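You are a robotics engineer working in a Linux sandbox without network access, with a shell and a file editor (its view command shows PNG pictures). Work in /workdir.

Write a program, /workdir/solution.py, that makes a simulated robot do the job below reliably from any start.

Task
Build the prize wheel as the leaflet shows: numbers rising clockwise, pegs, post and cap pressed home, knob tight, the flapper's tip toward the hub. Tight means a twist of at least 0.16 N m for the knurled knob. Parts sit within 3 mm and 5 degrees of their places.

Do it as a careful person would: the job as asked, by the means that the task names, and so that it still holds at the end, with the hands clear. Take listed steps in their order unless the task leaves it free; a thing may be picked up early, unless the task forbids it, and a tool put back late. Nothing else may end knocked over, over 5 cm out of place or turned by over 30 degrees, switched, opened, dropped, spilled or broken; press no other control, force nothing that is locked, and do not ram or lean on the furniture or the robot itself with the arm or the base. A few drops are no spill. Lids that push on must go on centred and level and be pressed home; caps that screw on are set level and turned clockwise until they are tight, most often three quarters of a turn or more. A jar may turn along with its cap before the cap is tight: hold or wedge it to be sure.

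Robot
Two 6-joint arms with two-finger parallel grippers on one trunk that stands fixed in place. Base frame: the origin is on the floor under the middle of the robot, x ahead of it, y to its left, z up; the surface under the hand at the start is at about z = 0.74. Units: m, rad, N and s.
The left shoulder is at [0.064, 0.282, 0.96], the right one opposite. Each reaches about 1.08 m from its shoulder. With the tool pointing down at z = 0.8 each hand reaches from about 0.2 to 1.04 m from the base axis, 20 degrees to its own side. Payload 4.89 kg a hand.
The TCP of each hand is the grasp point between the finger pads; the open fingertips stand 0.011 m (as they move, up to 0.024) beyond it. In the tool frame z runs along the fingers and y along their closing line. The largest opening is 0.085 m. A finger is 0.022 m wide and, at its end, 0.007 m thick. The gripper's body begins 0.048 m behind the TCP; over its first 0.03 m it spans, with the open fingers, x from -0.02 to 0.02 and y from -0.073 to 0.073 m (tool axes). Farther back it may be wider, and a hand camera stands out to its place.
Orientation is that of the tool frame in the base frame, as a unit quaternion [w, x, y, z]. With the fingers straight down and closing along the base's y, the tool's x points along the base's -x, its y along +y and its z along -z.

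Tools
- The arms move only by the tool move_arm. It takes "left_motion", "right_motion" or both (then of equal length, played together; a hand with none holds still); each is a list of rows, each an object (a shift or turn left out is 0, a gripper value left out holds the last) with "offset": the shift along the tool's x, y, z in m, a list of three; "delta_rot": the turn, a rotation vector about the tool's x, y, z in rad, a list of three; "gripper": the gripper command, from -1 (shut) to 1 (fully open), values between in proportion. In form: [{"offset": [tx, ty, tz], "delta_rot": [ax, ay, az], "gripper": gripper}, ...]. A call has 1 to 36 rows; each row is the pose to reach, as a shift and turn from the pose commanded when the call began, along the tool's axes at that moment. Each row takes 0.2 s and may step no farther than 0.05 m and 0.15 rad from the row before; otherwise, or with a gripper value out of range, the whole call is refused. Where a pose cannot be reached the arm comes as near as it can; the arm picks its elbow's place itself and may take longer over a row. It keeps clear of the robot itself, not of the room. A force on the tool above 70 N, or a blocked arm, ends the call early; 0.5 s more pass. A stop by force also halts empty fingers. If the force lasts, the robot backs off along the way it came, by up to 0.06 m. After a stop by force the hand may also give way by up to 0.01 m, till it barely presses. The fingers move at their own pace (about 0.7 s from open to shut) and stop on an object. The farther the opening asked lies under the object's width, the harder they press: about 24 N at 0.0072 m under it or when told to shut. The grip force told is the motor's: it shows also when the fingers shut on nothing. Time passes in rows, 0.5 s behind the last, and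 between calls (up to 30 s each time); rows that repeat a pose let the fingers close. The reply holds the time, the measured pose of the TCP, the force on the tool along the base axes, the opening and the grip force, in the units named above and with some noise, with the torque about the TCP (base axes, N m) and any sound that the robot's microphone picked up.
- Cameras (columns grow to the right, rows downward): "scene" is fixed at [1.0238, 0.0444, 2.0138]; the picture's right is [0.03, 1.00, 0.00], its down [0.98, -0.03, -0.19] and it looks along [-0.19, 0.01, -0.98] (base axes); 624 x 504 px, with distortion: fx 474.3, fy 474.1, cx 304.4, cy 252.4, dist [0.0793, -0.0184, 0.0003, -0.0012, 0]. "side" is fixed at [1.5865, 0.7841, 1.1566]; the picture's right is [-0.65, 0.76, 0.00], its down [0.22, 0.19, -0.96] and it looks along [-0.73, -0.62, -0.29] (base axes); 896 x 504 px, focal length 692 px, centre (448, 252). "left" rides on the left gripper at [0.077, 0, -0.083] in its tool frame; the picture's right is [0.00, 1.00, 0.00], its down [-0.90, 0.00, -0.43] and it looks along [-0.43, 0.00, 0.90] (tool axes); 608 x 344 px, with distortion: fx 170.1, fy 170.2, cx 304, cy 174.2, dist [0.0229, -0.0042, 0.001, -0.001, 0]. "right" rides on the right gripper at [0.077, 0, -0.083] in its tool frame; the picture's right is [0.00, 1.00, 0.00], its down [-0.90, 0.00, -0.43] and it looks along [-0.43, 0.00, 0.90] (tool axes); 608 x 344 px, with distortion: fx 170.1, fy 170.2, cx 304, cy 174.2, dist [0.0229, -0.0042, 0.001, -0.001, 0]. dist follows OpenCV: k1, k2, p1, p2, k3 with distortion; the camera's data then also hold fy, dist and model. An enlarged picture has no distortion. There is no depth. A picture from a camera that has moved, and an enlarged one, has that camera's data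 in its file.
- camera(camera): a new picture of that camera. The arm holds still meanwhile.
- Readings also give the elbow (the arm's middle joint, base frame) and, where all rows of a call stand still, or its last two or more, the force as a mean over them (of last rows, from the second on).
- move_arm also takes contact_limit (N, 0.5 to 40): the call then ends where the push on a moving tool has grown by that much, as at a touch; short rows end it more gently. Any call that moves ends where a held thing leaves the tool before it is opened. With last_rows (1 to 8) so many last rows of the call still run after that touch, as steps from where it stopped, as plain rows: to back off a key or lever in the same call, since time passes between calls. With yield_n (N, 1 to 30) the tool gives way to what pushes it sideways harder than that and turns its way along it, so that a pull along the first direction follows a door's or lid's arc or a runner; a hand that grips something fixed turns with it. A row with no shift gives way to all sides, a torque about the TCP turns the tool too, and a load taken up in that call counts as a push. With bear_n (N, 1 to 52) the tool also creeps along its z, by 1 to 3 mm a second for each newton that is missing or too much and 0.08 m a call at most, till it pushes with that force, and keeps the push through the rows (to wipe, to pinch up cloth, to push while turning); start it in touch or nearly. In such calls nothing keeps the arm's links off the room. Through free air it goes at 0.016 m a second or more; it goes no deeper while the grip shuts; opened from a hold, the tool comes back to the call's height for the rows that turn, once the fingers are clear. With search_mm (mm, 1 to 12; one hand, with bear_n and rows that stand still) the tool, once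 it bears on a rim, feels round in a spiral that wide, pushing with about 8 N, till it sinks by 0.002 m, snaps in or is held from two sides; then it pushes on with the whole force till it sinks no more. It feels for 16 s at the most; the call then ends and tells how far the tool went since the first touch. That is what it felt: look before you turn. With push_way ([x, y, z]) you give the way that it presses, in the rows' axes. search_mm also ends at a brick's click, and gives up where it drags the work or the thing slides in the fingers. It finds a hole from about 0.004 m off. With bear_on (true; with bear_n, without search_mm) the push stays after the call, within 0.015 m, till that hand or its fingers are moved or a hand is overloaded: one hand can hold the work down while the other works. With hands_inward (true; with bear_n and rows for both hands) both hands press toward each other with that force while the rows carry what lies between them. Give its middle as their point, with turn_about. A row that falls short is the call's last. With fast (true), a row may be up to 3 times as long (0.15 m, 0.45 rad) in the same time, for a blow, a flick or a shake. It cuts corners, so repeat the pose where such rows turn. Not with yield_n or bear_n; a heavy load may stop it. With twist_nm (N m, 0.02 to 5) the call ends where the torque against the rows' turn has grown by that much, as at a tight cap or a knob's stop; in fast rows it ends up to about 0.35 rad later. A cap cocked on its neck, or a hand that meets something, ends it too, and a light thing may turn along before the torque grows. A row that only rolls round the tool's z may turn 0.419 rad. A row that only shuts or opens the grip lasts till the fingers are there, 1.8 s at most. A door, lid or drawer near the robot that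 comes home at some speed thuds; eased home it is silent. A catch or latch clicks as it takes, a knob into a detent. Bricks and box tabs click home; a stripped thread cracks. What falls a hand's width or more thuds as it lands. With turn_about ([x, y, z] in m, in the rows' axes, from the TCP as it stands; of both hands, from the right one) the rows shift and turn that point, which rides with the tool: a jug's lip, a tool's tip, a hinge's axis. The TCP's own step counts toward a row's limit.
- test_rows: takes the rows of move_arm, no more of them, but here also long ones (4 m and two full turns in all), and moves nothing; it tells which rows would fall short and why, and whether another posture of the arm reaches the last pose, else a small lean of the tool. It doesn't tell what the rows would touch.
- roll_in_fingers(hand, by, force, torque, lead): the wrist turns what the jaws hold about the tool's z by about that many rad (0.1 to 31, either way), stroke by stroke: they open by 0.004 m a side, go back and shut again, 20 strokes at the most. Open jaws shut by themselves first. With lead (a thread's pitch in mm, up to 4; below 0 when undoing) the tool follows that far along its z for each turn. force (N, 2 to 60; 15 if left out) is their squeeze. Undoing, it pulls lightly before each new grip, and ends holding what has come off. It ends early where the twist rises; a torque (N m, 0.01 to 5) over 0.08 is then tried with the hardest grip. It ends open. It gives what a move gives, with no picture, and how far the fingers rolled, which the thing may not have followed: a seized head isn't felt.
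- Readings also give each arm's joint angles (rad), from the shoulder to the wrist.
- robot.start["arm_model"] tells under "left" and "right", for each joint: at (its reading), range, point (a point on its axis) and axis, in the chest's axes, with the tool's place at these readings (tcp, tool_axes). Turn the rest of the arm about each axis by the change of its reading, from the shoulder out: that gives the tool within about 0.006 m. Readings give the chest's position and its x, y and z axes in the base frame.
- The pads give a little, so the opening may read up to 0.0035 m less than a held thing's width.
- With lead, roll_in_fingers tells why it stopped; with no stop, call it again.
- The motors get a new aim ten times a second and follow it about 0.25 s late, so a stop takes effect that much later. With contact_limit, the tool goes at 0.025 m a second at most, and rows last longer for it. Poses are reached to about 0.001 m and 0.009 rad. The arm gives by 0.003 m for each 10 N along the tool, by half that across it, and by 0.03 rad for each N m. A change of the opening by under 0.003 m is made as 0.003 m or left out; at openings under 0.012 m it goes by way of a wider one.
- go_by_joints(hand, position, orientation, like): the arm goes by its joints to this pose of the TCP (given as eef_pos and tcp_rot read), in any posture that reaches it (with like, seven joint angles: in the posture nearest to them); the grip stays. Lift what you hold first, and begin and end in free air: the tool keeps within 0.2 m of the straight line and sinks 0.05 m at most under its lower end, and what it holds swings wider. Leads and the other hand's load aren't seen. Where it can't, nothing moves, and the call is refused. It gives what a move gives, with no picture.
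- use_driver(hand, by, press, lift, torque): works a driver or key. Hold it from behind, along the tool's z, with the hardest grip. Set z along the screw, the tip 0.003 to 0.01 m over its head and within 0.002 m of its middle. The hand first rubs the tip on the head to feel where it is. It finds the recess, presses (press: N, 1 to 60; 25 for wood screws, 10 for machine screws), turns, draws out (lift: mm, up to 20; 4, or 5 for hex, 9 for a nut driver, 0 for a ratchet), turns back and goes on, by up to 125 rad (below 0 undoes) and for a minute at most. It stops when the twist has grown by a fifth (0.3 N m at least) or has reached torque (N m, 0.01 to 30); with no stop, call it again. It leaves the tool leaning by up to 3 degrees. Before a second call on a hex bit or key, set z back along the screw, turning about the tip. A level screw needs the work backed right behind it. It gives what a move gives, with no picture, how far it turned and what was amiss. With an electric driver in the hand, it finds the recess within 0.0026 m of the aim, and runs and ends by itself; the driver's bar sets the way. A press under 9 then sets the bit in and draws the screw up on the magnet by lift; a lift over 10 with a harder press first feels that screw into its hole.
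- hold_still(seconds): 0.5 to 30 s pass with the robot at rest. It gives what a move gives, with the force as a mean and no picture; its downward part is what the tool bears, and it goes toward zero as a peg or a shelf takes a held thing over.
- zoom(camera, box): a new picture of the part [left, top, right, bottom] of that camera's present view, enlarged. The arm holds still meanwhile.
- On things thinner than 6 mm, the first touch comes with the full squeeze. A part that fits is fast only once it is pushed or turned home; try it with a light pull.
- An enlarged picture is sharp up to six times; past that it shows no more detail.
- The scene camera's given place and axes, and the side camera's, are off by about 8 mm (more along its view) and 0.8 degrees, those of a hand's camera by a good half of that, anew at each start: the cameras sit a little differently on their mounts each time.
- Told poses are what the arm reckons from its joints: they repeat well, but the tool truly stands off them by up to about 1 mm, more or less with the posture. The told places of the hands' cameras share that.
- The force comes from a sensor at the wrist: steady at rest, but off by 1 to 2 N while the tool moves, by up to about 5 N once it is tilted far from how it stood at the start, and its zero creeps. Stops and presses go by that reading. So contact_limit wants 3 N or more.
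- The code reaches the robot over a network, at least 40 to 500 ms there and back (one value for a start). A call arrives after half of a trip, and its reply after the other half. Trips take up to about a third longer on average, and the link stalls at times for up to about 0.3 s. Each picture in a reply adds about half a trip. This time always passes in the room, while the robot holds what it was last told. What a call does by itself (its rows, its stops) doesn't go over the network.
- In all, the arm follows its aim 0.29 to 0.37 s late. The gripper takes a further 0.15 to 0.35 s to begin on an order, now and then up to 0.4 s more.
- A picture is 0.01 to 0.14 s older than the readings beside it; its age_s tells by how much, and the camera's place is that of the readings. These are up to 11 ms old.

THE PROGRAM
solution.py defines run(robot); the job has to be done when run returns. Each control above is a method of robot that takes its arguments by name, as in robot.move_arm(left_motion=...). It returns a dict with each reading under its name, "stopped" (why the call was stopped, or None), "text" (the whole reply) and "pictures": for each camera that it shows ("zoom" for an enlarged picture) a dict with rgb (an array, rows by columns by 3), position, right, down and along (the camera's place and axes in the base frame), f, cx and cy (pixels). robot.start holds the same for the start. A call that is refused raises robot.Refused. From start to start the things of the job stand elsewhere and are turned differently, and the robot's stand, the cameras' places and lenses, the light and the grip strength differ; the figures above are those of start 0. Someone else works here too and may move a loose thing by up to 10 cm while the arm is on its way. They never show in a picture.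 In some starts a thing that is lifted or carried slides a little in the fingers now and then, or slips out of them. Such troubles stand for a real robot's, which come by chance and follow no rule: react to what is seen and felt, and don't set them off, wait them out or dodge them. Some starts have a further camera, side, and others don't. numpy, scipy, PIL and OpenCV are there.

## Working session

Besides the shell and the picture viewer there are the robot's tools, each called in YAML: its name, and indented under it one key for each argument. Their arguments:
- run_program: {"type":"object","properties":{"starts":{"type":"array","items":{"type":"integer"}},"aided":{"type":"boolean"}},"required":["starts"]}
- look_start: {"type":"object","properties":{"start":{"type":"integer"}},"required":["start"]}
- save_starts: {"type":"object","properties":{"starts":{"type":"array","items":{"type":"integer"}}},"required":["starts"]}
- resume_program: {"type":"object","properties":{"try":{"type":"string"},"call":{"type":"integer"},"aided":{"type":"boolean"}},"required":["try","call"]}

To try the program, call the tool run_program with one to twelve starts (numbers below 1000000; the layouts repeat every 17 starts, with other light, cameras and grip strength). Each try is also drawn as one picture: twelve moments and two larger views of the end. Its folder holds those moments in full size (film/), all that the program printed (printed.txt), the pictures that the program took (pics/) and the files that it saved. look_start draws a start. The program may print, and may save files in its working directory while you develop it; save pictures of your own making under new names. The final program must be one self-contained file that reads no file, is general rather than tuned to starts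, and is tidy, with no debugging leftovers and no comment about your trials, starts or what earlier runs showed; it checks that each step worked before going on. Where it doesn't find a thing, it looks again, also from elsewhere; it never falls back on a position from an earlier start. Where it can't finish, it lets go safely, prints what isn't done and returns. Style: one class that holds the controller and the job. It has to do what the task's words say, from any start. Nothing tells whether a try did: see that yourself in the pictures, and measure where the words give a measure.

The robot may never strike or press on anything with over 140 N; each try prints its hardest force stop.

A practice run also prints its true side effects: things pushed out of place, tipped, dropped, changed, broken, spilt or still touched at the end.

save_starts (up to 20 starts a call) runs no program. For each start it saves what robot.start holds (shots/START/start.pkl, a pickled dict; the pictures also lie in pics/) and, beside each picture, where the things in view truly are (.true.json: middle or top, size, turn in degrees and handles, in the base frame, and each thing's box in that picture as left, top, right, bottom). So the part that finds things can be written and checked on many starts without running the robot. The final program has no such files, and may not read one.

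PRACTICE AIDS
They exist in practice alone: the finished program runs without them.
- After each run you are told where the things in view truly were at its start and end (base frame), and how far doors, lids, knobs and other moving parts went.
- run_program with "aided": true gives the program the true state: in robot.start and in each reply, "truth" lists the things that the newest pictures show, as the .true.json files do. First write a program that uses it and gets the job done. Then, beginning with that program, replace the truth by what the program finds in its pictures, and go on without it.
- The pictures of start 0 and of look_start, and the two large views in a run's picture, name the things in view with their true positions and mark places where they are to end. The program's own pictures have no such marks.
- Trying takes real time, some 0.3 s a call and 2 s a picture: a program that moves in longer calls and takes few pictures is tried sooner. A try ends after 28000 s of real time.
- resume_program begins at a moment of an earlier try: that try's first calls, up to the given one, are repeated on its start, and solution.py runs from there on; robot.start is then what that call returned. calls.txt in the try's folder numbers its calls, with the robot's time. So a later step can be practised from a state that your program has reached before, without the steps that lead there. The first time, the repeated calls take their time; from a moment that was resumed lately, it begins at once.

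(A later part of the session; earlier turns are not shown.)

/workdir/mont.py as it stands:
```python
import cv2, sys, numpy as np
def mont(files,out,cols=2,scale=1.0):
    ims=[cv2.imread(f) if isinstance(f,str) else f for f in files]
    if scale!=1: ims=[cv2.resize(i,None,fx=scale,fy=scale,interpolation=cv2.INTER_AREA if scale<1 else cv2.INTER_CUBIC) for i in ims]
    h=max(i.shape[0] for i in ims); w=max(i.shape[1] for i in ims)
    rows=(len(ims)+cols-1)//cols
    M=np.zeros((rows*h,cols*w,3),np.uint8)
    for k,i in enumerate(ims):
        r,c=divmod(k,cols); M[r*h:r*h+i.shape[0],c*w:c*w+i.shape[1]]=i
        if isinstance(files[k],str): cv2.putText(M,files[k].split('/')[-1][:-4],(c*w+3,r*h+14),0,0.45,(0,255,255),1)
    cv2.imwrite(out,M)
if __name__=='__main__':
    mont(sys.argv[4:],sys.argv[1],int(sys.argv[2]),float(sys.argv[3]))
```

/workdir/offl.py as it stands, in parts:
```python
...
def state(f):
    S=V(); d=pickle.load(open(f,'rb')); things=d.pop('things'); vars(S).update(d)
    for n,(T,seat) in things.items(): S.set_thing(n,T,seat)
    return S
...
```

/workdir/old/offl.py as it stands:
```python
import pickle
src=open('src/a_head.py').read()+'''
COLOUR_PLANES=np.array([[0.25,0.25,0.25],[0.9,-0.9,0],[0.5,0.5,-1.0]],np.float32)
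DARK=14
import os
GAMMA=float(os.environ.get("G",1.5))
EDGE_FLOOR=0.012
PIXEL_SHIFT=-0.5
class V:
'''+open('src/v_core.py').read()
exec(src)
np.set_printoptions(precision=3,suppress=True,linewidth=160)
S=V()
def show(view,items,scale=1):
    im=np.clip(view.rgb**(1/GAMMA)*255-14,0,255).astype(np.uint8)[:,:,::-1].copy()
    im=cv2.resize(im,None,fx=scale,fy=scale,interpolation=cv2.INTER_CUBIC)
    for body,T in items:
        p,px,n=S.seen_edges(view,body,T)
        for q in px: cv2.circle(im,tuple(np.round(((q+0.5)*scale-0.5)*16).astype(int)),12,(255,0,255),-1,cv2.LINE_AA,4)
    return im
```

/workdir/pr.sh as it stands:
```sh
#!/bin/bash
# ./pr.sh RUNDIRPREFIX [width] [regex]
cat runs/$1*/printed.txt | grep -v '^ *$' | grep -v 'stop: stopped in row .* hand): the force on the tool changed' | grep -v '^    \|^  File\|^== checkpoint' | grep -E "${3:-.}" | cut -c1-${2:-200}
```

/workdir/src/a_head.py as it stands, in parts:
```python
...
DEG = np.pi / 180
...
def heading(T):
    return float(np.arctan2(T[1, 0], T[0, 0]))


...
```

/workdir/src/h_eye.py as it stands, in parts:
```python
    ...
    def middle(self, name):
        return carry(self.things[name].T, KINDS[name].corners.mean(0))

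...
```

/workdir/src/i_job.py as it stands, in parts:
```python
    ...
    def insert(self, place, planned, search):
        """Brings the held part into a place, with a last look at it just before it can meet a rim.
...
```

View /workdir/runs/043_start211/film.png

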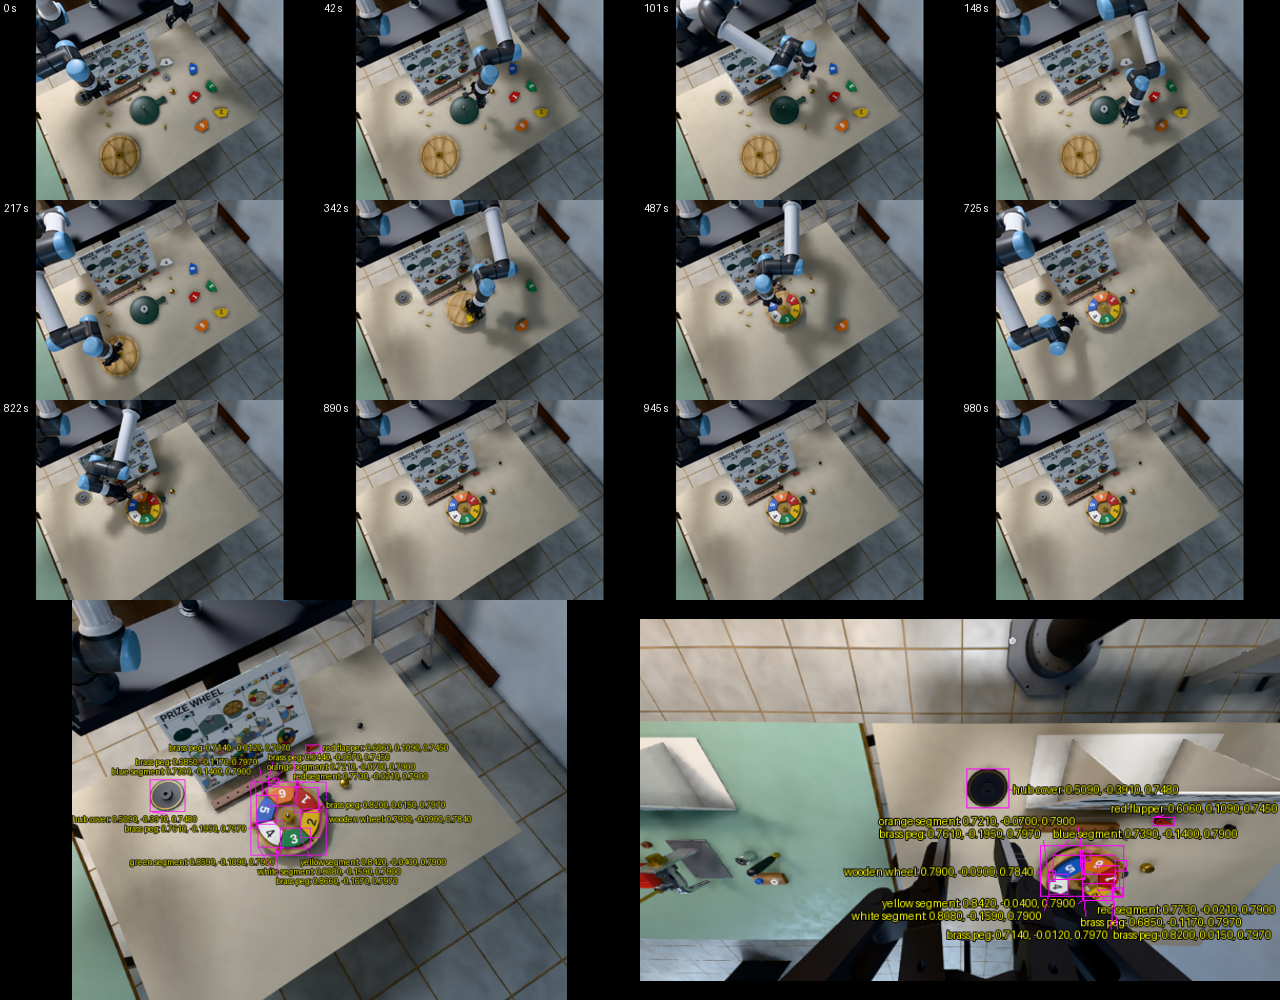

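View /workdir/runs/043_start213/film.png

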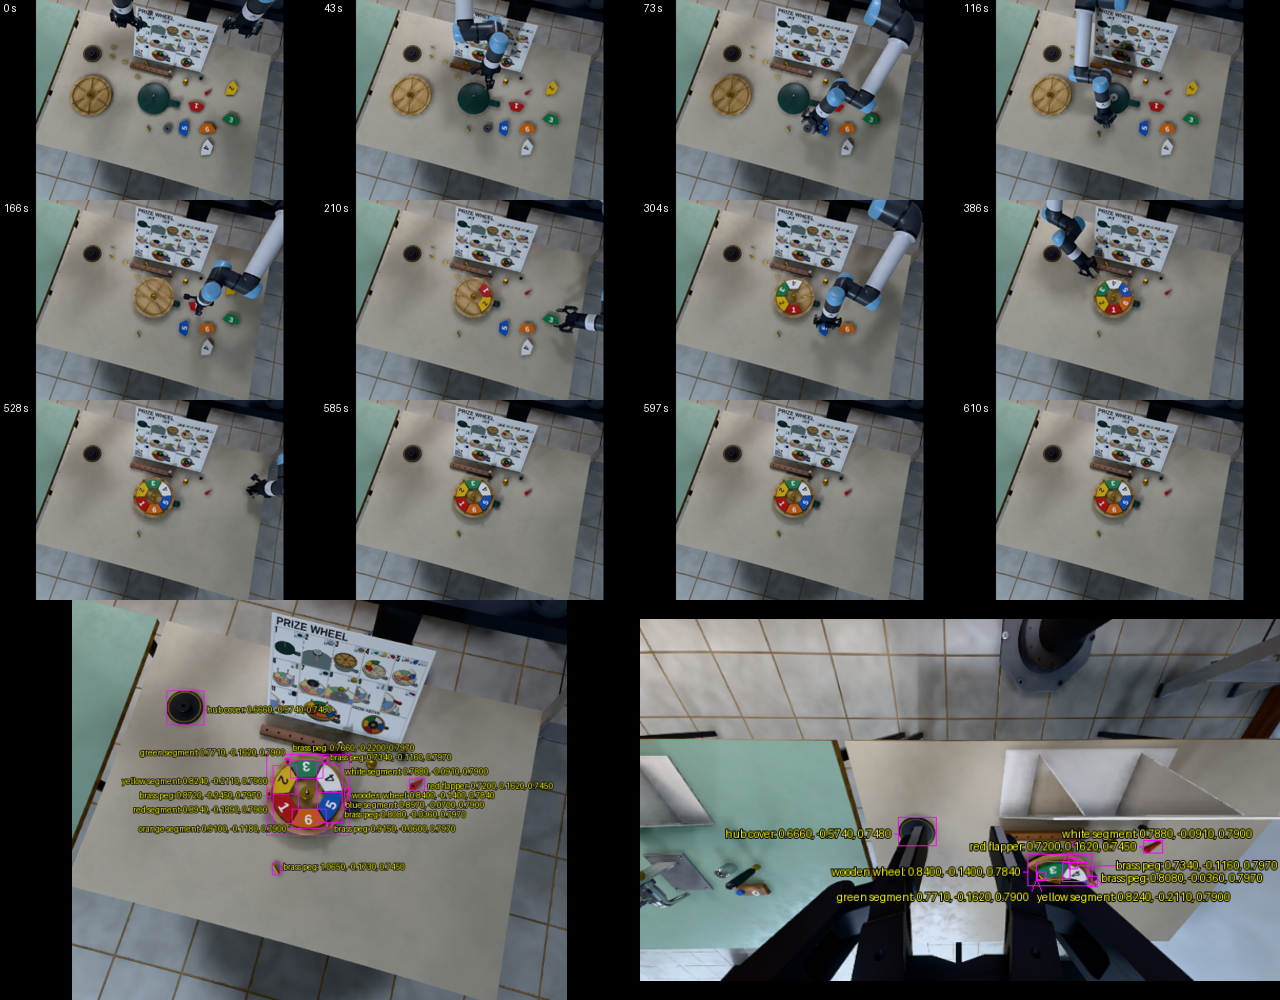

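```bash
cd /workdir && ./pr.sh 043_start211 190 | sed -n '20,62p'; ls runs/043_start211 | head -40; cat offl.py; cat t_plan.py
```

```text
[59 125s] inspect bearing 0.8457 (790.0 -89.4 21.9 h89.7 t0.0) v005 [ 0.08 -0.2  -0.09  0.    0.    0.  ]
[59 125s] plan peg 3 left rough tilt -40 w6 cost 3.7 turn 0 [0.66 0.18]
[62 138s] locate peg 3 0.8637 (936.2 -21.8 4.8 h-34.0 t90.0) v006
[64 142s] at grasp [-0.71  0.66  0.55  4.74 -3.67  6.34] [-0.5 -0.2 -0.1]
[66 146s] grip 0.0059 0.006 [0.7 1.4 2.1]
[69 155s] laid peg 3 -0.09578
[71 158s] plan peg 6 right  tilt 0 w36 cost 2.5 turn 0 [0.68 0.09]
[74 167s] locate peg 6 1 (674.0 -124.0 4.9 h-96.5 t90.0) v007
[74 167s] locate rack 1 (623.8 -152.3 -0.0 h90.0 t0.0) v008
[76 172s] at grasp [-0.36  0.17  0.41 -1.88  2.11 -2.44] [-0.3  0.7  0.2]
[77 174s] grip 0 0.036 [-0.2  0.3  0.2]
Setback: the fingers missed the peg 6.
[81 182s] work base 0.9605 (789.8 -89.4 0.0 h89.7 t0.0)
[82 182s] locate leaflet 0.9973 (565.0 -70.3 0.0 h0.0 t61.0) v009
[92 182s] plan peg 4 left  tilt 0 w36 cost 2.9 turn 0 [0.63 0.45]
[94 205s] locate peg 4 0.6983 (644.1 -85.7 5.0 h93.3 t90.0) v010
[94 205s] locate rack 0.4661 (625.4 -147.6 0.0 h90.3 t0.0) v011
[94 205s] locate cap 0.9996 (661.5 -16.2 -0.2 h0.0 t0.0) v012
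[94 205s] plan wheel right  tilt -12 w38 cost 0.3 turn 0 
[97 217s] locate wheel 0.9733 (957.2 -354.4 -0.2 h12.5 t0.0) v013
[99 221s] at grasp [-0.09 -0.09 -0.92 -3.35 -2.95 -1.43] [-0.6 -0.3  0.2]
[100 223s] grip 0.0367 0.038 [-0.7  0.  -0.1]
[104 230s] load wheel 0.9875 (790.3 -89.7 92.0 h0.5 t0.3) v014 [ 0.19 -0.46  0.2   0.69  0.89 -5.56]
[105 235s] down wheel -0.2663 [-0.3 -0.6  1.9] [ 0.65 -0.37  7.73  1.48  3.49 -5.05]
[111 243s] locate wheel 0.9211 (790.0 -89.2 31.9 h103.6 t0.0) v015
[111 243s] plan segment 1 left  tilt 0 w53 cost 0.1 turn 0 
[114 253s] locate segment 1 0.9615 (879.0 238.3 -0.3 h16.6 t0.0) v016
[116 258s] at grasp [-0.24  0.54 -0.13  3.99  2.01  4.64] [ 0.2 -0.4 -0.2]
[117 260s] grip 0.0529 0.0527 [ 0.2 -0.3 -0.1]
[120 266s] locate wheel 0.9734 (788.6 -89.5 32.0 h103.5 t0.0) v017
[122 269s] load segment 1 1 (809.4 -18.8 56.5 h73.9 t0.4) v018 [ 0.24 -0.08  0.12  0.78 -2.14 -1.23]
[123 271s] down segment 1 -0.4251 [ 0.3 -0.3  0.8] [-0.06 -0.67  7.57  2.4  -4.87 -2.44]
[126 275s] locate wheel 0.9829 (788.6 -89.6 32.0 h103.5 t0.0) v019
[127 275s] inspect segment 1 0.9268 (809.2 -20.1 43.9 h73.5 t0.0) v020 [-0.49 -0.06 -0.19  0.    0.    0.77]
[127 275s] plan segment 2 left DRAG [-0.14 -0.02] cost 6.1
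[129 280s] locate segment 2 0.9602 (1057.7 323.9 -0.3 h156.7 t0.0) v021
[137 300s] work wheel 0.9096 (789.7 -89.3 32.1 h103.5 t0.0)
[138 300s] locate leaflet 0.9958 (565.0 -70.2 -0.0 h0.0 t61.0) v022
[148 300s] plan segment 2 left  tilt -24 w53 cost 0.6 turn 0 
[150 323s] locate segment 2 0.9625 (925.6 306.8 -0.4 h157.4 t0.0) v023
[150 323s] locate segment 3 0.8958 (879.3 374.9 -0.1 h93.6 t0.0) v024
[152 327s] at grasp [-0.54 -0.09 -0.31 -4.81  0.19 -5.59] [ 0.6  0.3 -0.2]
[153 330s] grip 0.0529 0.0527 [0.8 0.3 0.3]
calls.txt
film
film.png
pics
printed.txt
solution.py
state0001.pkl
state0059.pkl
state0071.pkl
state0092.pkl
state0094.pkl
state0111.pkl
state0127.pkl
state0148.pkl
state0164.pkl
state0174.pkl
state0189.pkl
state0205.pkl
state0214.pkl
state0230.pkl
state0252.pkl
state0267.pkl
state0286.pkl
state0305.pkl
state0324.pkl
state0360.pkl
state0379.pkl
state0397.pkl
state0407.pkl
state0421.pkl
state0433.pkl
state0445.pkl
state0457.pkl
state0469.pkl
state0481.pkl
state0493.pkl
state0505.pkl
state0517.pkl
v001_locate_bearing.jpg
v001_locate_bearing.pkl
import pickle,time,sys,glob
from mont import mont
exec(''.join(open(f).read() for f in sorted(glob.glob('/workdir/src/[a-y]_*.py'))))
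class V(WheelBuilder):
    def __init__(self): self.things={}; self.notes=[]; self.held=None; self.doubt=0; self.table=None; self.chance=np.random.default_rng(0)
    def note(self,*a): self.notes.append(a)
np.set_printoptions(precision=3,suppress=True,linewidth=160)
def to8(im): return np.clip(np.maximum(im,0)**(1/GAMMA)*255-14,0,255).astype(np.uint8)[:,:,::-1].copy()
def replay(f):
    keep,name,T,things,held,tools=pickle.load(open(f,'rb'))
    v=Record(**keep); v.rgb=v.rgb.astype(np.float32)
    S=V()
    for n,(t,seat) in things.items(): S.set_thing(n,t,seat)
    S.held=held and Record(**held); S.tools=tools
    return S,v,name,T
def draw(S,v,body,T,im=None,col=(255,0,255)):
    if im is None: im=to8(v.rgb)
    for p in S.seen_edges(v,body,T)[1]: cv2.circle(im,(int(p[0]*16),int(p[1]*16)),10,col,-1,cv2.LINE_AA,4)
    return im
def state(f):
    S=V(); d=pickle.load(open(f,'rb')); things=d.pop('things'); vars(S).update(d)
    for n,(T,seat) in things.items(): S.set_thing(n,T,seat)
    return S
def put(S,hand,T):
    S.reading[hand+'_eef_pos']=T[:3,3]; S.reading[hand+'_tcp_rot']=np.roll(Rotation.from_matrix(T[:3,:3]).as_quat(),1)
import json,os
def overviews(run):
    """[(camera, [pictures])] of each overview that a run took"""
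    fs=sorted(glob.glob(f'runs/{run}/pics/*.json'),key=lambda f:int(os.path.basename(f).split('_')[0])); out=[]
    for k,f in enumerate(fs):
        n,c=os.path.basename(f)[:-5].split('_')
        if int(n)>0 and c!='zoom': out.append((c,fs[k:k+10]))
    return out
def views_of(S,cam,fs):
    vs=[]
    for f in fs:
        d=json.load(open(f)); d['rgb']=cv2.imread(f[:-5]+'.png')[:,:,::-1]
        v=S.view_of(d); v.pose=v.told@S.trim[cam]
        if cam=='scene': v.arms=[x for h in HANDS for x in placed(HAND,PARKED[h])]
        else: v.arms=placed(fingers(OPEN),v.told@inverse(S.mount[cam]))
        vs.append(v)
    return vs
def chart_image(S,chart,z=2):
    im=np.clip(np.exp(chart.tones@np.linalg.inv(TONE_PLANES).T)*150,0,255).astype(np.uint8)[:,:,::-1].copy()
    im=cv2.resize(im,None,fx=z,fy=z,interpolation=cv2.INTER_CUBIC); eye=chart.views[0].pose[:3,3]
    for n,th in S.things.items():
        p,_=outline_of(KINDS[n].body,carry(inverse(th.T),eye)); p=carry(th.T,p); r=p-eye
        q=(eye[:2]+r[:,:2]*(eye[2]-CHART_LEVEL)/-r[:,2:]-CHART_CORNER)/CELL*z+0.5
        for a in q[::2]: cv2.circle(im,(int(a[1]*16),int(a[0]*16)),10,(255,0,255),-1,cv2.LINE_AA,4)
    return im
from offl import *
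for s in map(int,sys.argv[1:]) if len(sys.argv)>1 else range(17):
    S=V()
    G=pickle.load(open(f'survey/layout{s}.pkl','rb'))
    for n,T in G.items(): S.set_thing(n,T)
    b=G['base'][:2,3]; S.table=np.array([[b[0]-0.42,b[1]-0.58],[b[0]+0.4,b[1]+0.6]])
    out=[];t0=time.time()
    def show(m):
        n=m.name
        if hasattr(m,'step'): return n[:3]+n[-1]+':%sDRAG(%.2f,%.2f)/%.1f'%(m.hand[0].upper(),*m.step[:2,3],m.cost)
        return n[:3]+n[-1]+':%s%+d%s/%.1f'%(m.hand[0].upper(),round(m.hold.tilt/DEG),'~'*m.hold.rough,m.cost)+('>(%.2f,%.2f)'%tuple(m.place[:2,3]) if hasattr(m,'place') else 'T%d'%round(m.turn/DEG) if m.turn else '')
    for names in STEPS:
        for k in range(30):
            loose=[n for n in names if not S.fitted(n)]
            if not loose: break
            try: m=S.choose(loose)
            except Trouble:
                n=loose[0]; out.append('NONE-%s(%.2f,%.2f)'%(n,*S.things[n].T[:2,3])); S.set_thing(n,S.things[SEATS[n][0]].T@S.seats(n)[1][0],S.seats(n)[1][0]); continue
            n=m.name
            if m.cost>1.5: out.append(('EARLY ' if n not in names else '')+show(m))
            if hasattr(m,'step'): S.set_thing(n,m.step@S.things[n].T); continue
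            if hasattr(m,'place'): S.set_thing(n,m.place); continue
            host=SEATS[n][0]
            if m.turn: S.move_thing(host,S.things[host].T@turn(z=m.turn))
            seat=m.seat if n!='post' else SEATS[n][1][0]
            S.set_thing(n,S.things[host].T@seat,seat)
    print(s,'%.0fs'%(time.time()-t0),' '.join(out),flush=True)
```

```bash
cd /workdir && python3 mont.py view/m.png 2 1 runs/043_start211/v007*.jpg runs/043_start211/v010*.jpg runs/043_start211/v011*.jpg runs/043_start211/v009*.jpg runs/043_start211/v095*.jpg runs/043_start213/v089*.jpg; ls view/*.py *.py; python3 - <<'EOF'
import sys; sys.path.insert(0,'/workdir')
from offl import *
for f in ('runs/043_start211/state0092.pkl','runs/043_start211/state0094.pkl','runs/043_start211/state0517.pkl','runs/043_start213/state0475.pkl'):
    S=state(f); print(f)
    for n,t in S.things.items():
        if t.seat is None and 'seg' not in n: print('  ',n,(t.T[:3,3]*1000).round(1),round(heading(t.T)/DEG,1), (S.middle(n)*1000).round(1))
EOF
```

```text
build.py
ed.py
mont.py
offl.py
solution.py
t_find.py
t_load.py
t_nudge.py
t_plan.py
t_truth.py
t_wheel.py
view/b1.py
view/c1.py
view/c2.py
view/c3.py
view/collect.py
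view/d1.py
view/d2.py
view/d3.py
view/d4.py
view/d5.py
view/dragdbg.py
view/dropper.py
view/drops.py
view/e1.py
view/e2.py
view/e3.py
view/g1.py
view/g10.py
view/g11.py
view/g2.py
view/g3.py
view/g4.py
view/g5.py
view/g6.py
view/g7.py
view/g8.py
view/g9.py
view/h1.py
view/h2.py
view/h3.py
view/h4.py
view/h5.py
view/h6.py
view/h7.py
view/h8.py
view/i0.py
view/i1.py
view/i2.py
view/i3.py
view/i4.py
view/j1.py
view/j10.py
view/j11.py
view/j2.py
view/j3.py
view/j4.py
view/j5.py
view/j6.py
view/j7.py
view/j8.py
view/j9.py
view/k1.py
view/k2.py
view/k3.py
view/k4.py
view/k5.py
view/k6.py
view/k7.py
view/k8.py
view/k9.py
view/l1.py
view/l2.py
view/l3.py
view/p1.py
view/p2.py
view/p3.py
view/p4.py
view/p5.py
view/pinch.py
view/r1.py
view/r2.py
view/r3.py
view/r4.py
view/r5.py
view/s1.py
view/s2.py
view/s3.py
view/s4.py
view/t1.py
view/t2.py
view/t3.py
view/x1.py
view/x_peg.py
runs/043_start211/state0092.pkl
   base [789.8 -89.5 740. ] 89.7 [789.9 -59.4 773.8]
   leaflet [565.  -70.3 740. ] 0.0 [434.4 -70.3 829.9]
   wheel [ 957.6 -355.7  740. ] 0.0 [ 957.6 -355.7  753.9]
   rack [ 624.1 -147.   740. ] 90.3 [ 624.1 -147.   747.5]
   cover [ 509.1 -391.1  740. ] 0.0 [ 509.1 -391.1  747.5]
   post [624.2 -34.1 755. ] 90.3 [624.2 -34.1 776.7]
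   knob [775.4 135.2 740. ] 0.0 [775.4 135.2 749.5]
   flapper [603.9  95.8 740. ] 79.6 [604.3  98.  746.3]
   cap [662.4 -15.4 740. ] 0.0 [662.4 -15.4 749.2]
   peg 1 [ 741.1 -348.6  745. ] 27.6 [ 755.9 -340.9  745. ]
   peg 2 [631.4  26.4 745. ] 107.1 [626.5  42.4 745. ]
   peg 3 [664.3 176.9 745. ] -0.7 [681.  176.7 745. ]
   peg 4 [645.  -48.6 745. ] -90.7 [644.8 -65.3 745. ]
   peg 5 [ 658.2 -317.5  745. ] -93.6 [ 657.2 -334.2  745. ]
   peg 6 [ 697.8 -316.2  745. ] 89.1 [ 698.  -299.5  745. ]
runs/043_start211/state0094.pkl
   base [789.8 -89.5 740. ] 89.7 [789.9 -59.4 773.8]
   leaflet [565.  -70.3 740. ] 0.0 [434.4 -70.3 829.9]
   wheel [ 957.6 -355.7  740. ] 0.0 [ 957.6 -355.7  753.9]
   rack [ 624.1 -147.   740. ] 90.3 [ 624.1 -147.   747.5]
   cover [ 509.1 -391.1  740. ] 0.0 [ 509.1 -391.1  747.5]
   post [624.2 -34.1 755. ] 90.3 [624.2 -34.1 776.7]
   knob [775.4 135.2 740. ] 0.0 [775.4 135.2 749.5]
   flapper [603.9  95.8 740. ] 79.6 [604.3  98.  746.3]
   cap [661.5 -16.2 739.8] 0.0 [661.5 -16.2 749.1]
   peg 1 [ 741.1 -348.6  745. ] 27.6 [ 755.9 -340.9  745. ]
   peg 2 [631.4  26.4 745. ] 107.1 [626.5  42.4 745. ]
   peg 3 [664.3 176.9 745. ] -0.7 [681.  176.7 745. ]
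   peg 4 [644.1 -85.7 745. ] 93.3 [643.2 -69.  745. ]
   peg 5 [ 658.2 -317.5  745. ] -93.6 [ 657.2 -334.2  745. ]
   peg 6 [ 697.8 -316.2  745. ] 89.1 [ 698.  -299.5  745. ]
runs/043_start211/state0517.pkl
   base [789.9 -90.1 740. ] 89.7 [790.1 -60.1 773.8]
   leaflet [564.9 -70.3 739.8] 0.0 [434.2 -70.4 829.7]
   rack [ 623.7 -147.1  740. ] 90.6 [ 623.7 -147.1  747.5]
   cover [ 509.2 -391.1  740. ] 0.0 [ 509.2 -391.1  747.5]
   post [624.2 -34.1 755. ] 90.6 [624.2 -34.1 776.7]
   knob [775.5 135.2 740. ] 0.0 [775.5 135.2 749.5]
   flapper [603.9  95.8 740. ] 79.6 [604.3  98.  746.3]
   cap [622.  297.5 740. ] 0.0 [622.  297.5 749.2]
   peg 4 [644.6 -48.6 745. ] -90.5 [644.5 -65.3 745. ]
runs/043_start213/state0475.pkl
   base [ 840.1 -139.6  739.9] 89.8 [ 840.2 -109.5  773.6]
   leaflet [ 611.5 -120.5  739.6] 0.2 [ 480.9 -121.1  829.5]
   rack [ 674.7 -198.1  740. ] 90.9 [ 674.7 -198.1  747.5]
   cover [ 667.2 -575.5  740. ] 0.0 [ 667.2 -575.5  747.5]
   post [674.7 -85.5 755. ] 90.9 [674.7 -85.5 776.7]
   knob [694.   18.4 740. ] 0.0 [694.   18.4 749.5]
   flapper [730.7 152.9 740. ] 140.0 [728.9 154.3 746.3]
   cap [649.4 101.6 740. ] 0.0 [649.4 101.6 749.2]
   peg 2 [1053.1 -185.8  745. ] 47.2 [1064.4 -173.5  745. ]
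```

View /workdir/view/m.png

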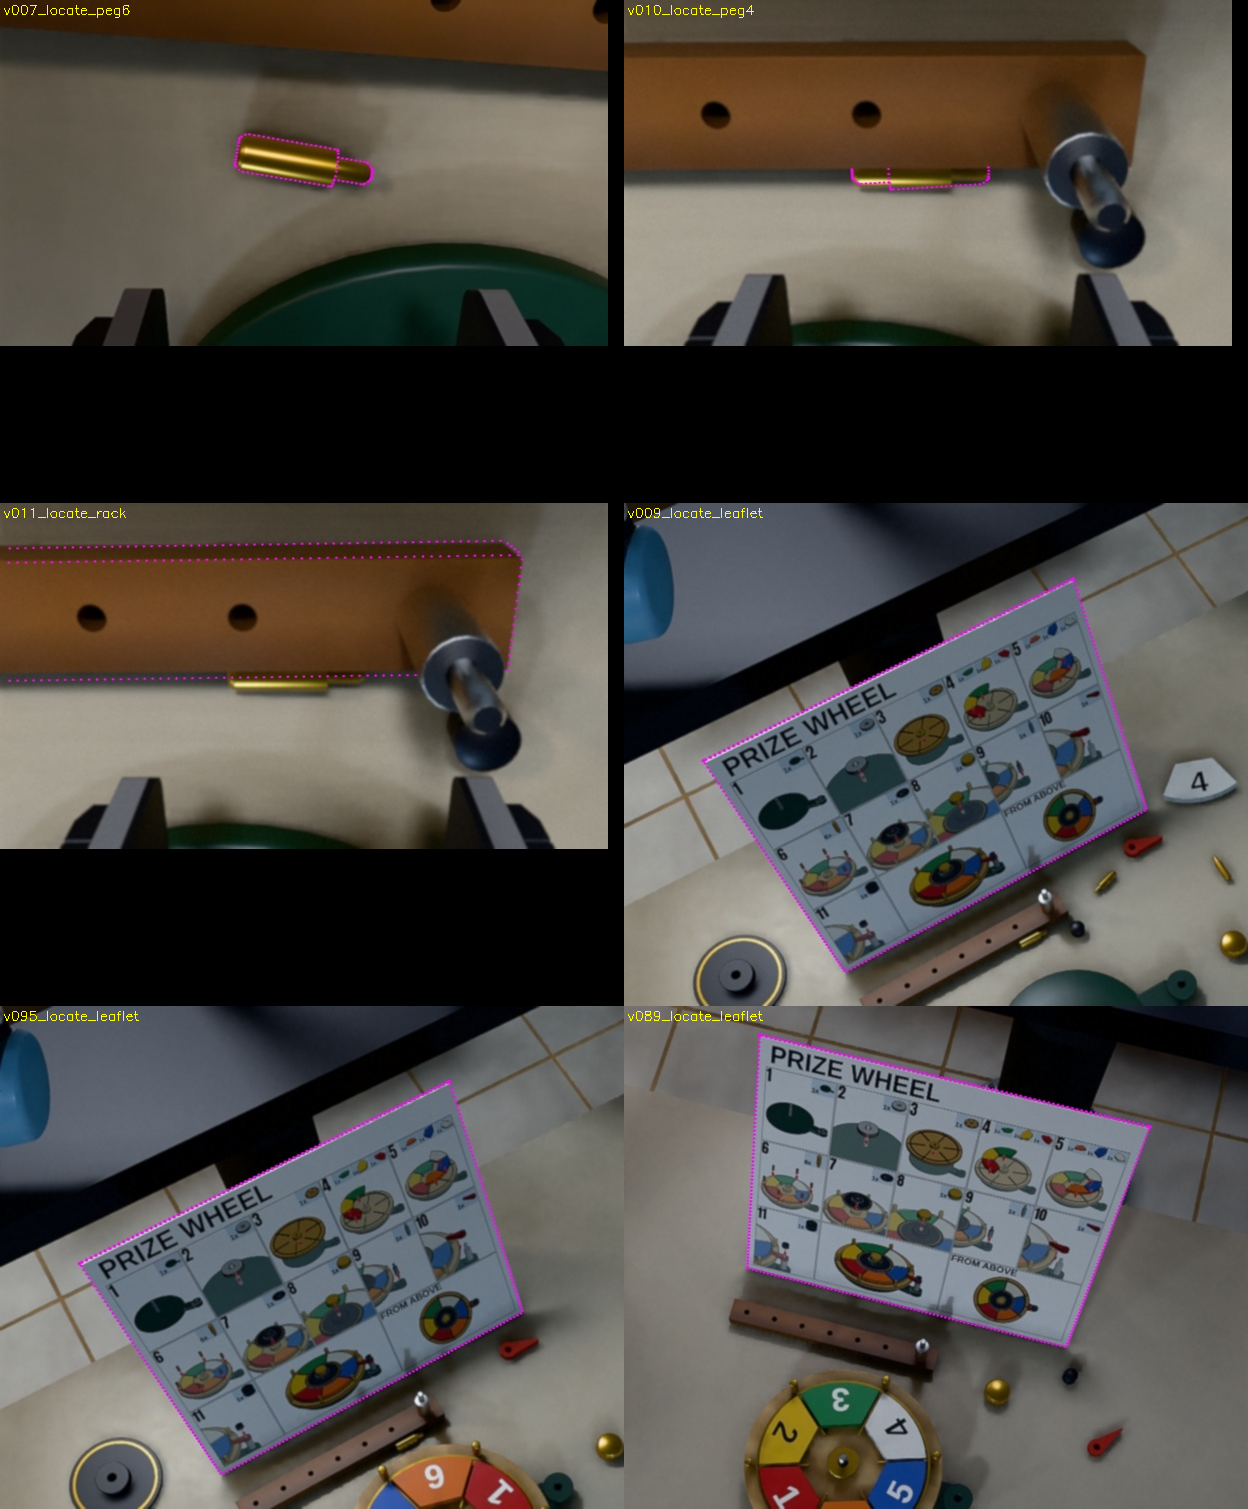

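```bash
cd /workdir && cat t_nudge.py; nproc; python3 - <<'EOF'
import glob,re,numpy as np
for d in sorted(glob.glob('runs/0[2-4]*')):
    try: L=open(d+'/printed.txt').read().splitlines()
    except: continue
    last=None; n=0
    for k,l in enumerate(L):
        m=re.search(r"Setback: the (?:fingers missed the (.*)\.|(.*) isn't where it was)",l)
        if m:
            name=m.group(1) or m.group(2)
            pat=re.compile(r'locate (%s) (\S+) \((\S+) (\S+) (\S+) h(\S+)'%(name if 'peg' not in name else 'peg \\d'))
            before=[pat.search(x) for x in L[:k] if pat.search(x) and pat.search(x).group(1)==name]
            after=[pat.search(x) for x in L[k:] if pat.search(x)]
            takes=sum('] grip ' in x for x in L[:k])
            if before and after:
                b=before[-1]; a=after[0]
                print(d[5:],'missed' if m.group(1) else 'gone  ',name,'grips before',takes,b.group(2,3,4,6),'->',a.group(1,3,4,6),'d %.0f'%np.hypot(float(a[3])-float(b[3]),float(a[4])-float(b[4])))
EOF
```

```text
"""python3 t_nudge.py REPS layouts...: the k-th thing taken is moved by 6..10 cm first"""
from offl import *
def show(m):
    n=m.name
    if hasattr(m,'step'): return n[:3]+n[-1]+':%sDRAG(%.2f,%.2f)/%.1f'%(m.hand[0].upper(),*m.step[:2,3],m.cost)
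    return n[:3]+n[-1]+':%s%+d%s/%.1f'%(m.hand[0].upper(),round(m.hold.tilt/DEG),'~'*m.hold.rough,m.cost)+('>(%.2f,%.2f)'%tuple(m.place[:2,3]) if hasattr(m,'place') else 'T%d'%round(m.turn/DEG) if m.turn else '')
def trial(s,which,seed):
    rng=np.random.default_rng([s,which,seed]); S=V()
    G=pickle.load(open(f'survey/layout{s}.pkl','rb'))
    for n,T in G.items(): S.set_thing(n,T)
    b=G['base'][:2,3]; S.table=np.array([[b[0]-0.42,b[1]-0.58],[b[0]+0.4,b[1]+0.6]])
    out=[];count=0;victim=None
    for names in STEPS:
        for k in range(30):
            loose=[n for n in names if not S.fitted(n)]
            if not loose: break
            if victim and S.fitted(victim): return out
            try: m=S.choose(loose)
            except Trouble:
                n=loose[0]; out.append('NONE-%s(%.3f,%.3f)'%(n,*S.things[n].T[:2,3])); return out
            n=m.name
            if count==which:
                victim=n; T=S.things[n].T; c=S.middle(n)
                for _ in range(100):
                    d=polar(rng.uniform(0.06,0.1),rng.uniform(0,7)); U=shift(*c[:2]+d)@turn(z=rng.uniform(-0.3,0.3))@shift(*-c[:2])@T
                    pts=carry(U,KINDS[n].corners)
                    if gaps(S.solids([n]),pts,np.zeros(len(pts)),0.05).min()>0.012 and gaps(S.solids([n]),pts.mean(0)[None],np.array([0.8*KINDS[n].radius]),0.05)[0]>0.005: break
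                else: return None
                S.set_thing(n,U); out.append('%s->(%.2f,%.2f)'%(n,*S.middle(n)[:2])); count+=1; continue
            count+=1
            if victim and (n==victim or m.cost>7): out.append(show(m)+('GRAZE' if m.cost>9 else ''))
            if hasattr(m,'step'): S.set_thing(n,m.step@S.things[n].T); continue
            if hasattr(m,'place'):
                S.set_thing(n,m.place)
                if n==victim: return out
                continue
            host=SEATS[n][0]
            if m.turn: S.move_thing(host,S.things[host].T@turn(z=m.turn))
            seat=m.seat if n!='post' else SEATS[n][1][0]
            S.set_thing(n,S.things[host].T@seat,seat)
    return out
if __name__=='__main__':
  for s in map(int,sys.argv[2:]):
    for which in range(3):
        for seed in range(int(sys.argv[1])):
            r=trial(s,which,seed); print(s,which,seed,r and ' '.join(r),flush=True)
2
020_start21 gone   peg 3 grips before 1 ('0', '932.3', '-74.4', '99.7') -> ('peg 4', '743.7', '-335.5', '-66.5') d 322
020_start23 gone   bearing grips before 0 ('0.5165', '654.4', '113.3', '0.0') -> ('bearing', '654.5', '113.3', '0.0') d 0
020_start23 gone   bearing grips before 0 ('0.5384', '654.5', '113.3', '0.0') -> ('bearing', '652.8', '112.5', '0.0') d 2
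027_start27 missed peg 4 grips before 12 ('0.9686', '887.7', '141.2', '55.4') -> ('peg 4', '629.0', '170.2', '176.9') d 260
027_start28 missed bearing grips before 1 ('0.8368', '921.9', '219.6', '0.0') -> ('bearing', '871.7', '242.6', '0.0') d 55
028_start29 gone   peg 6 grips before 2 ('0.5126', '607.4', '-72.4', '-70.6') -> ('peg 6', '609.1', '-72.0', '105.3') d 2
028_start30 gone   peg 6 grips before 2 ('0.3906', '602.6', '-23.0', '-93.0') -> ('peg 6', '612.3', '-62.4', '-94.9') d 41
028_start43 missed peg 1 grips before 3 ('0.7993', '1004.5', '-131.4', '33.1') -> ('peg 2', '1004.7', '-128.5', '17.7') d 3
028_start43 missed peg 2 grips before 4 ('0.8512', '1004.7', '-128.5', '17.7') -> ('peg 2', '1007.0', '-130.1', '16.8') d 3
028_start43 missed peg 2 grips before 5 ('0.8615', '1007.0', '-130.1', '16.8') -> ('peg 2', '1008.4', '-128.4', '17.9') d 2
028_start43 missed peg 2 grips before 6 ('0.8339', '1008.4', '-128.4', '17.9') -> ('peg 3', '594.3', '-445.2', '-94.6') d 521
028_start45 missed segment 1 grips before 4 ('0.9671', '665.7', '203.6', '104.0') -> ('segment 1', '656.5', '172.8', '102.6') d 32
028_start45 gone   flapper grips before 28 ('0.2452', '904.7', '96.8', '-101.8') -> ('flapper', '909.2', '91.0', '-113.1') d 7
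029_start31 missed bearing grips before 1 ('0.8214', '873.3', '122.5', '0.0') -> ('bearing', '821.9', '108.1', '0.0') d 53
029_start33 gone   wheel grips before 4 ('0.2975', '852.8', '-444.9', '-53.2') -> ('wheel', '888.8', '-446.6', '29.2') d 36
029_start60 gone   bearing grips before 0 ('0.1322', '993.8', '-11.2', '0.0') -> ('bearing', '1051.6', '52.3', '0.0') d 86
032_start0 gone   knob grips before 1 ('0.02127', '627.7', '-378.4', '0.0') -> ('knob', '621.4', '-426.9', '0.0') d 49
032_start0 gone   post grips before 4 ('0.3953', '653.4', '-428.7', '-170.3') -> ('post', '618.6', '-433.3', '3.2') d 35
032_start0 gone   post grips before 4 ('0.5212', '618.6', '-433.3', '3.2') -> ('post', '625.5', '-428.3', '1.6') d 9
032_start0 gone   post grips before 4 ('0.42', '625.5', '-428.3', '1.6') -> ('post', '618.5', '-432.9', '2.7') d 8
032_start2 gone   post grips before 5 ('0.4467', '252.5', '141.4', '-114.6') -> ('post', '983.0', '480.8', '178.4') d 805
032_start2 gone   post grips before 5 ('0.2788', '983.0', '480.8', '178.4') -> ('post', '230.5', '115.6', '-0.1') d 836
032_start2 gone   post grips before 5 ('0.3602', '230.5', '115.6', '-0.1') -> ('post', '343.1', '112.8', '180.0') d 113
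032_start2 gone   post grips before 5 ('0.4558', '343.1', '112.8', '180.0') -> ('post', '330.0', '122.0', '99.9') d 16
032_start2 gone   post grips before 5 ('0.4517', '330.0', '122.0', '99.9') -> ('post', '276.5', '-671.2', '-90.3') d 795
032_start2 gone   post grips before 5 ('0.2791', '276.5', '-671.2', '-90.3') -> ('post', '632.9', '-277.2', '-90.0') d 531
032_start3 gone   post grips before 6 ('0.4267', '635.7', '184.6', '31.0') -> ('post', '632.6', '176.8', '-148.4') d 8
032_start3 gone   post grips before 6 ('0.3849', '629.8', '174.6', '-148.4') -> ('post', '603.8', '159.1', '30.9') d 30
033_start111 missed peg 2 grips before 2 ('0.9226', '1006.4', '-139.8', '43.2') -> ('peg 1', '1010.6', '-140.0', '28.8') d 4
033_start111 gone   peg 1 grips before 2 ('0.5408', '1010.6', '-139.8', '28.7') -> ('peg 3', '1011.3', '-141.7', '32.4') d 2
033_start111 gone   peg 5 grips before 2 ('0.5314', '1010.9', '-140.5', '29.1') -> ('peg 6', '1010.3', '-140.3', '28.9') d 1
033_start128 missed peg 1 grips before 2 ('0.9357', '1005.9', '-139.5', '43.3') -> ('peg 5', '1009.8', '-140.2', '30.1') d 4
039_start171 gone   peg 4 grips before 15 ('0.0809', '535.0', '103.9', '30.6') -> ('peg 4', '469.7', '184.3', '-125.2') d 104
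039_start174 missed peg 5 grips before 2 ('0.9976', '918.5', '-86.9', '105.2') -> ('peg 6', '668.0', '-48.8', '-97.5') d 253
039_start174 gone   wheel grips before 23 ('0', '791.2', '-139.9', '3.1') -> ('wheel', '791.3', '-140.3', '3.1') d 0
039_start176 missed segment 3 grips before 6 ('0.9868', '847.4', '214.4', '-109.5') -> ('segment 3', '898.8', '142.2', '-106.4') d 89
039_start176 gone   peg 6 grips before 20 ('0.3627', '870.5', '-709.1', '-90.0') -> ('peg 4', '662.6', '-98.4', '92.8') d 645
039_start176 gone   peg 6 grips before 21 ('0.4439', '644.8', '-77.2', '-65.2') -> ('peg 6', '642.6', '-81.6', '-52.0') d 5
039_start177 gone   post grips before 18 ('0.4576', '631.0', '-33.3', '91.0') -> ('post', '624.7', '-35.2', '91.1') d 7
042_start178 gone   segment 5 grips before 6 ('0.2057', '747.1', '310.9', '-14.8') -> ('segment 5', '774.3', '342.0', '-9.7') d 41
042_start180 gone   peg 3 grips before 9 ('0', '866.1', '-163.7', '-138.5') -> ('peg 5', '813.2', '-190.8', '-133.4') d 59
042_start182 gone   segment 3 grips before 7 ('0.06515', '881.2', '446.1', '-138.2') -> ('segment 3', '949.3', '397.1', '-138.5') d 84
042_start185 missed segment 5 grips before 8 ('0.8684', '909.8', '137.9', '-177.6') -> ('segment 5', '924.6', '87.6', '-177.5') d 52
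042_start186 missed segment 6 grips before 2 ('0.9487', '904.4', '-200.5', '164.8') -> ('segment 6', '941.4', '-277.8', '167.2') d 86
042_start188 gone   peg 6 grips before 9 ('0.3099', '976.3', '589.9', '-8.2') -> ('peg 5', '633.5', '-201.6', '-87.0') d 863
042_start188 gone   peg 6 grips before 13 ('0.4294', '796.6', '-86.8', '71.8') -> ('peg 2', '551.6', '137.8', '-146.5') d 332
042_start188 gone   peg 6 grips before 16 ('0.4982', '312.3', '-16.3', '48.3') -> ('peg 3', '339.6', '9.1', '-139.0') d 37
042_start190 missed peg 4 grips before 12 ('0.9867', '609.7', '-320.1', '-154.1') -> ('peg 4', '561.0', '-313.8', '177.2') d 49
043_start205 missed segment 1 grips before 3 ('0.9872', '538.8', '-504.7', '-99.0') -> ('segment 1', '473.4', '-550.6', '-97.2') d 80
043_start207 gone   segment 4 grips before 5 ('0.1925', '450.5', '264.0', '-20.3') -> ('segment 4', '517.8', '226.2', '-19.9') d 77
043_start208 missed peg 5 grips before 11 ('0.9248', '601.8', '248.2', '0.4') -> ('peg 1', '564.9', '178.8', '3.3') d 79
043_start211 missed peg 6 grips before 3 ('1', '674.0', '-124.0', '-96.5') -> ('peg 4', '644.1', '-85.7', '93.3') d 49
043_start213 missed peg 2 grips before 2 ('0.9481', '1007.7', '-138.6', '43.6') -> ('peg 1', '661.0', '-435.4', '-112.4') d 456
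043_start213 gone   peg 5 grips before 13 ('0.5092', '631.8', '-251.5', '44.4') -> ('peg 5', '632.1', '-250.7', '44.3') d 1
043_start218 missed peg 3 grips before 2 ('0.9328', '948.0', '-119.9', '32.5') -> ('peg 4', '790.1', '117.4', '142.1') d 285
```

```bash
cd /workdir && grep -v '^ *$' runs/043_start213/printed.txt | sed -n '22,48p' | cut -c1-220; sed -n '60,76p' runs/043_start213/calls.txt; for r in 033_start111 033_start128 028_start43 039_start179 04*179 0*_start26 0*_start60 0*_start77 0*_start94; do for d in runs/$r; do [ -f $d/printed.txt ] && { echo $d; grep -A6 'plan peg.*rough tilt -40 w6' $d/printed.txt | grep -v '^   stop' | cut -c1-150 | head -14; }; done; done 2>/dev/null | head -120
```

```text
[58 89s] load bearing 0.9172 (840.4 -139.3 91.0 h-30.3 t2.0) v005 [-0.21  0.04  0.59  0.18 32.25 -5.21]
   stop: stopped in row 4 (left hand): the force on the tool changed by as much as was asked; the commanded pose now li
[59 94s] down bearing -0.3608 [ 0.  -0.5  1.9] [ 0.63 -0.25  7.62 -3.33 -1.85 -3.44]
[62 96s] locate base 0.9255 (839.9 -139.7 -0.1 h89.8 t0.0) v006
[63 96s] inspect bearing 0.9253 (839.9 -139.5 21.8 h89.8 t0.0) v007 [ 0.22  0.02 -0.03  0.    0.    0.  ]
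== checkpoint 63 real 128
[63 96s] plan peg 2 right rough tilt -40 w6 cost 4.4 turn 0 [ 0.71 -0.48]
[66 108s] locate peg 2 0.9481 (1007.7 -138.6 4.8 h43.6 t90.0) v008
[68 111s] at grasp [-0.08 -0.11 -0.22  0.26 -1.97 -0.4 ] [ 0.  -0.1 -0.1]
   stop: stopped in row 2 (right hand): the force on the tool changed by as much as was asked; the commanded pose now l
[70 113s] grip 0 0.006 [ 0.2 -0.8  1.4]
Setback: the fingers missed the peg 2.
[75 123s] work base 0.9333 (839.9 -140.2 -0.1 h89.8 t0.0)
[76 123s] locate leaflet 0.9997 (611.8 -120.4 -0.1 h0.2 t61.0) v009
== checkpoint 86 real 168
[86 123s] plan wheel right  tilt 0 w38 cost 0.1 turn 0 
[88 136s] locate wheel 0.9874 (918.4 -498.8 -0.3 h11.8 t0.0) v010
[90 138s] at grasp [ 0.22  0.47 -0.26 -4.14 -4.78 -0.49] [0.5 0.  0.3]
[91 140s] grip 0.038 0.038 [0.3 0.8 0.1]
[95 148s] load wheel 0.9719 (839.3 -139.1 92.0 h45.0 t0.4) v011 [-0.82  0.55 -0.24  0.07 -0.29  0.13]
   stop: stopped in row 3 (right hand): the force on the tool changed by as much as was asked; the commanded pose now l
[96 151s] down wheel 0.1133 [-0.5  0.7  2.6] [ 1.03  0.27  8.11  2.46  2.5  -2.7 ]
[102 157s] locate wheel 0.9242 (840.2 -139.8 31.6 h101.5 t0.0) v012
== checkpoint 102 real 196
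[102 157s] plan segment 1 left  tilt 0 w53 cost 0.3 turn 0 
[105 166s] locate segment 1 0.9079 (825.2 111.3 -0.3 h-179.2 t0.0) v013
[107 168s] at grasp [ 0.46 -0.38 -0.16 -1.44  4.23 -2.15] [ 0.   0.4 -0.1]
60 95.0 s move_arm
61 96.4 s move_arm
62 96.5 s zoom
63 96.8 s zoom
64 102.8 s move_arm
65 107.8 s move_arm
66 107.9 s zoom
67 109.2 s move_arm
68 110.7 s move_arm
69 111.8 s move_arm
70 113.2 s move_arm
71 114.5 s move_arm
72 115.6 s move_arm
73 117.8 s move_arm
74 122.7 s move_arm
75 122.8 s zoom
76 122.9 s zoom
runs/033_start111
runs/033_start128
runs/028_start43
runs/039_start179
[59 106s] plan peg 2 right rough tilt -40 w6 cost 4.6 turn 0 [ 0.71 -0.48]
[62 118s] locate peg 2 0.7343 (1038.3 -110.6 4.8 h-136.5 t90.0) v006
== checkpoint 62 real 149
[62 118s] plan peg 2 right rough tilt 40 w10 cost 5.4 turn 0 [ 0.59 -0.39]
[65 126s] locate peg 2 0.9726 (1008.1 -138.6 5.0 h43.9 t90.0) v007
== checkpoint 65 real 156
[65 126s] plan peg 2 right rough tilt -40 w6 cost 4.4 turn 0 [ 0.71 -0.48]
[68 135s] locate peg 2 0.9199 (1008.8 -138.3 4.9 h43.9 t90.0) v008
[70 138s] at grasp [-0.34 -0.08  0.29  0.9  -2.54 -1.46] [0.3 0.2 0.8]
[72 141s] grip 0.0059 0.006 [-1.4  0.   3.7]
[76 150s] laid peg 2 -0.4472
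runs/027_start26
runs/029_start60
runs/038_start60
[58 88s] plan peg 1 right rough tilt -40 w6 cost 4.6 turn 0 [ 0.71 -0.44]
[61 99s] locate peg 1 0.95 (1008.4 -137.7 5.0 h43.8 t90.0) v006
[63 101s] at grasp [-0.17 -0.31  0.54 -0.61  6.22 -4.75] [0.  0.4 0.7]
[65 104s] grip 0.0061 0.006 [-1.3  0.8  3.5]
[70 113s] laid peg 1 -0.5124
runs/030_start77
runs/031_start77
runs/033_start94
```

```bash
cd /workdir && ls runs/043_start213/pics | sed -n '60,130p' | tr '\n' ' '; ls runs/043_start213/film; python3 mont.py view/m.png 2 1 runs/043_start213/v008*.jpg
```

```text
047_zoom.png 048_zoom.json 048_zoom.png 049_zoom.json 049_zoom.png 050_zoom.json 050_zoom.png 053_zoom.json 053_zoom.png 060_zoom.json 060_zoom.png 062_zoom.json 062_zoom.png 066_zoom.json 066_zoom.png 068_zoom.json 068_zoom.png 073_zoom.json 073_zoom.png 074_zoom.json 074_zoom.png 078_zoom.json 078_zoom.png 090_zoom.json 090_zoom.png 091_zoom.json 091_zoom.png 092_scene.json 092_scene.png 093_zoom.json 093_zoom.png 094_zoom.json 094_zoom.png 095_zoom.json 095_zoom.png 096_zoom.json 096_zoom.png 097_zoom.json 097_zoom.png 098_zoom.json 098_zoom.png 099_zoom.json 099_zoom.png 100_zoom.json 100_zoom.png 101_zoom.json 101_zoom.png 104_zoom.json 104_zoom.png 112_zoom.json 112_zoom.png 120_zoom.json 120_zoom.png 124_zoom.json 124_zoom.png 130_zoom.json 130_zoom.png 133_zoom.json 133_zoom.png 137_zoom.json 137_zoom.png 138_zoom.json 138_zoom.png 142_zoom.json 142_zoom.png 150_zoom.json 150_zoom.png 152_zoom.json 152_zoom.png 156_zoom.json 156_zoom.png 00_0s.png
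01_43s.png
02_73s.png
03_116s.png
04_166s.png
05_210s.png
06_304s.png
07_386s.png
08_528s.png
09_585s.png
10_597s.png
11_610s.png
```

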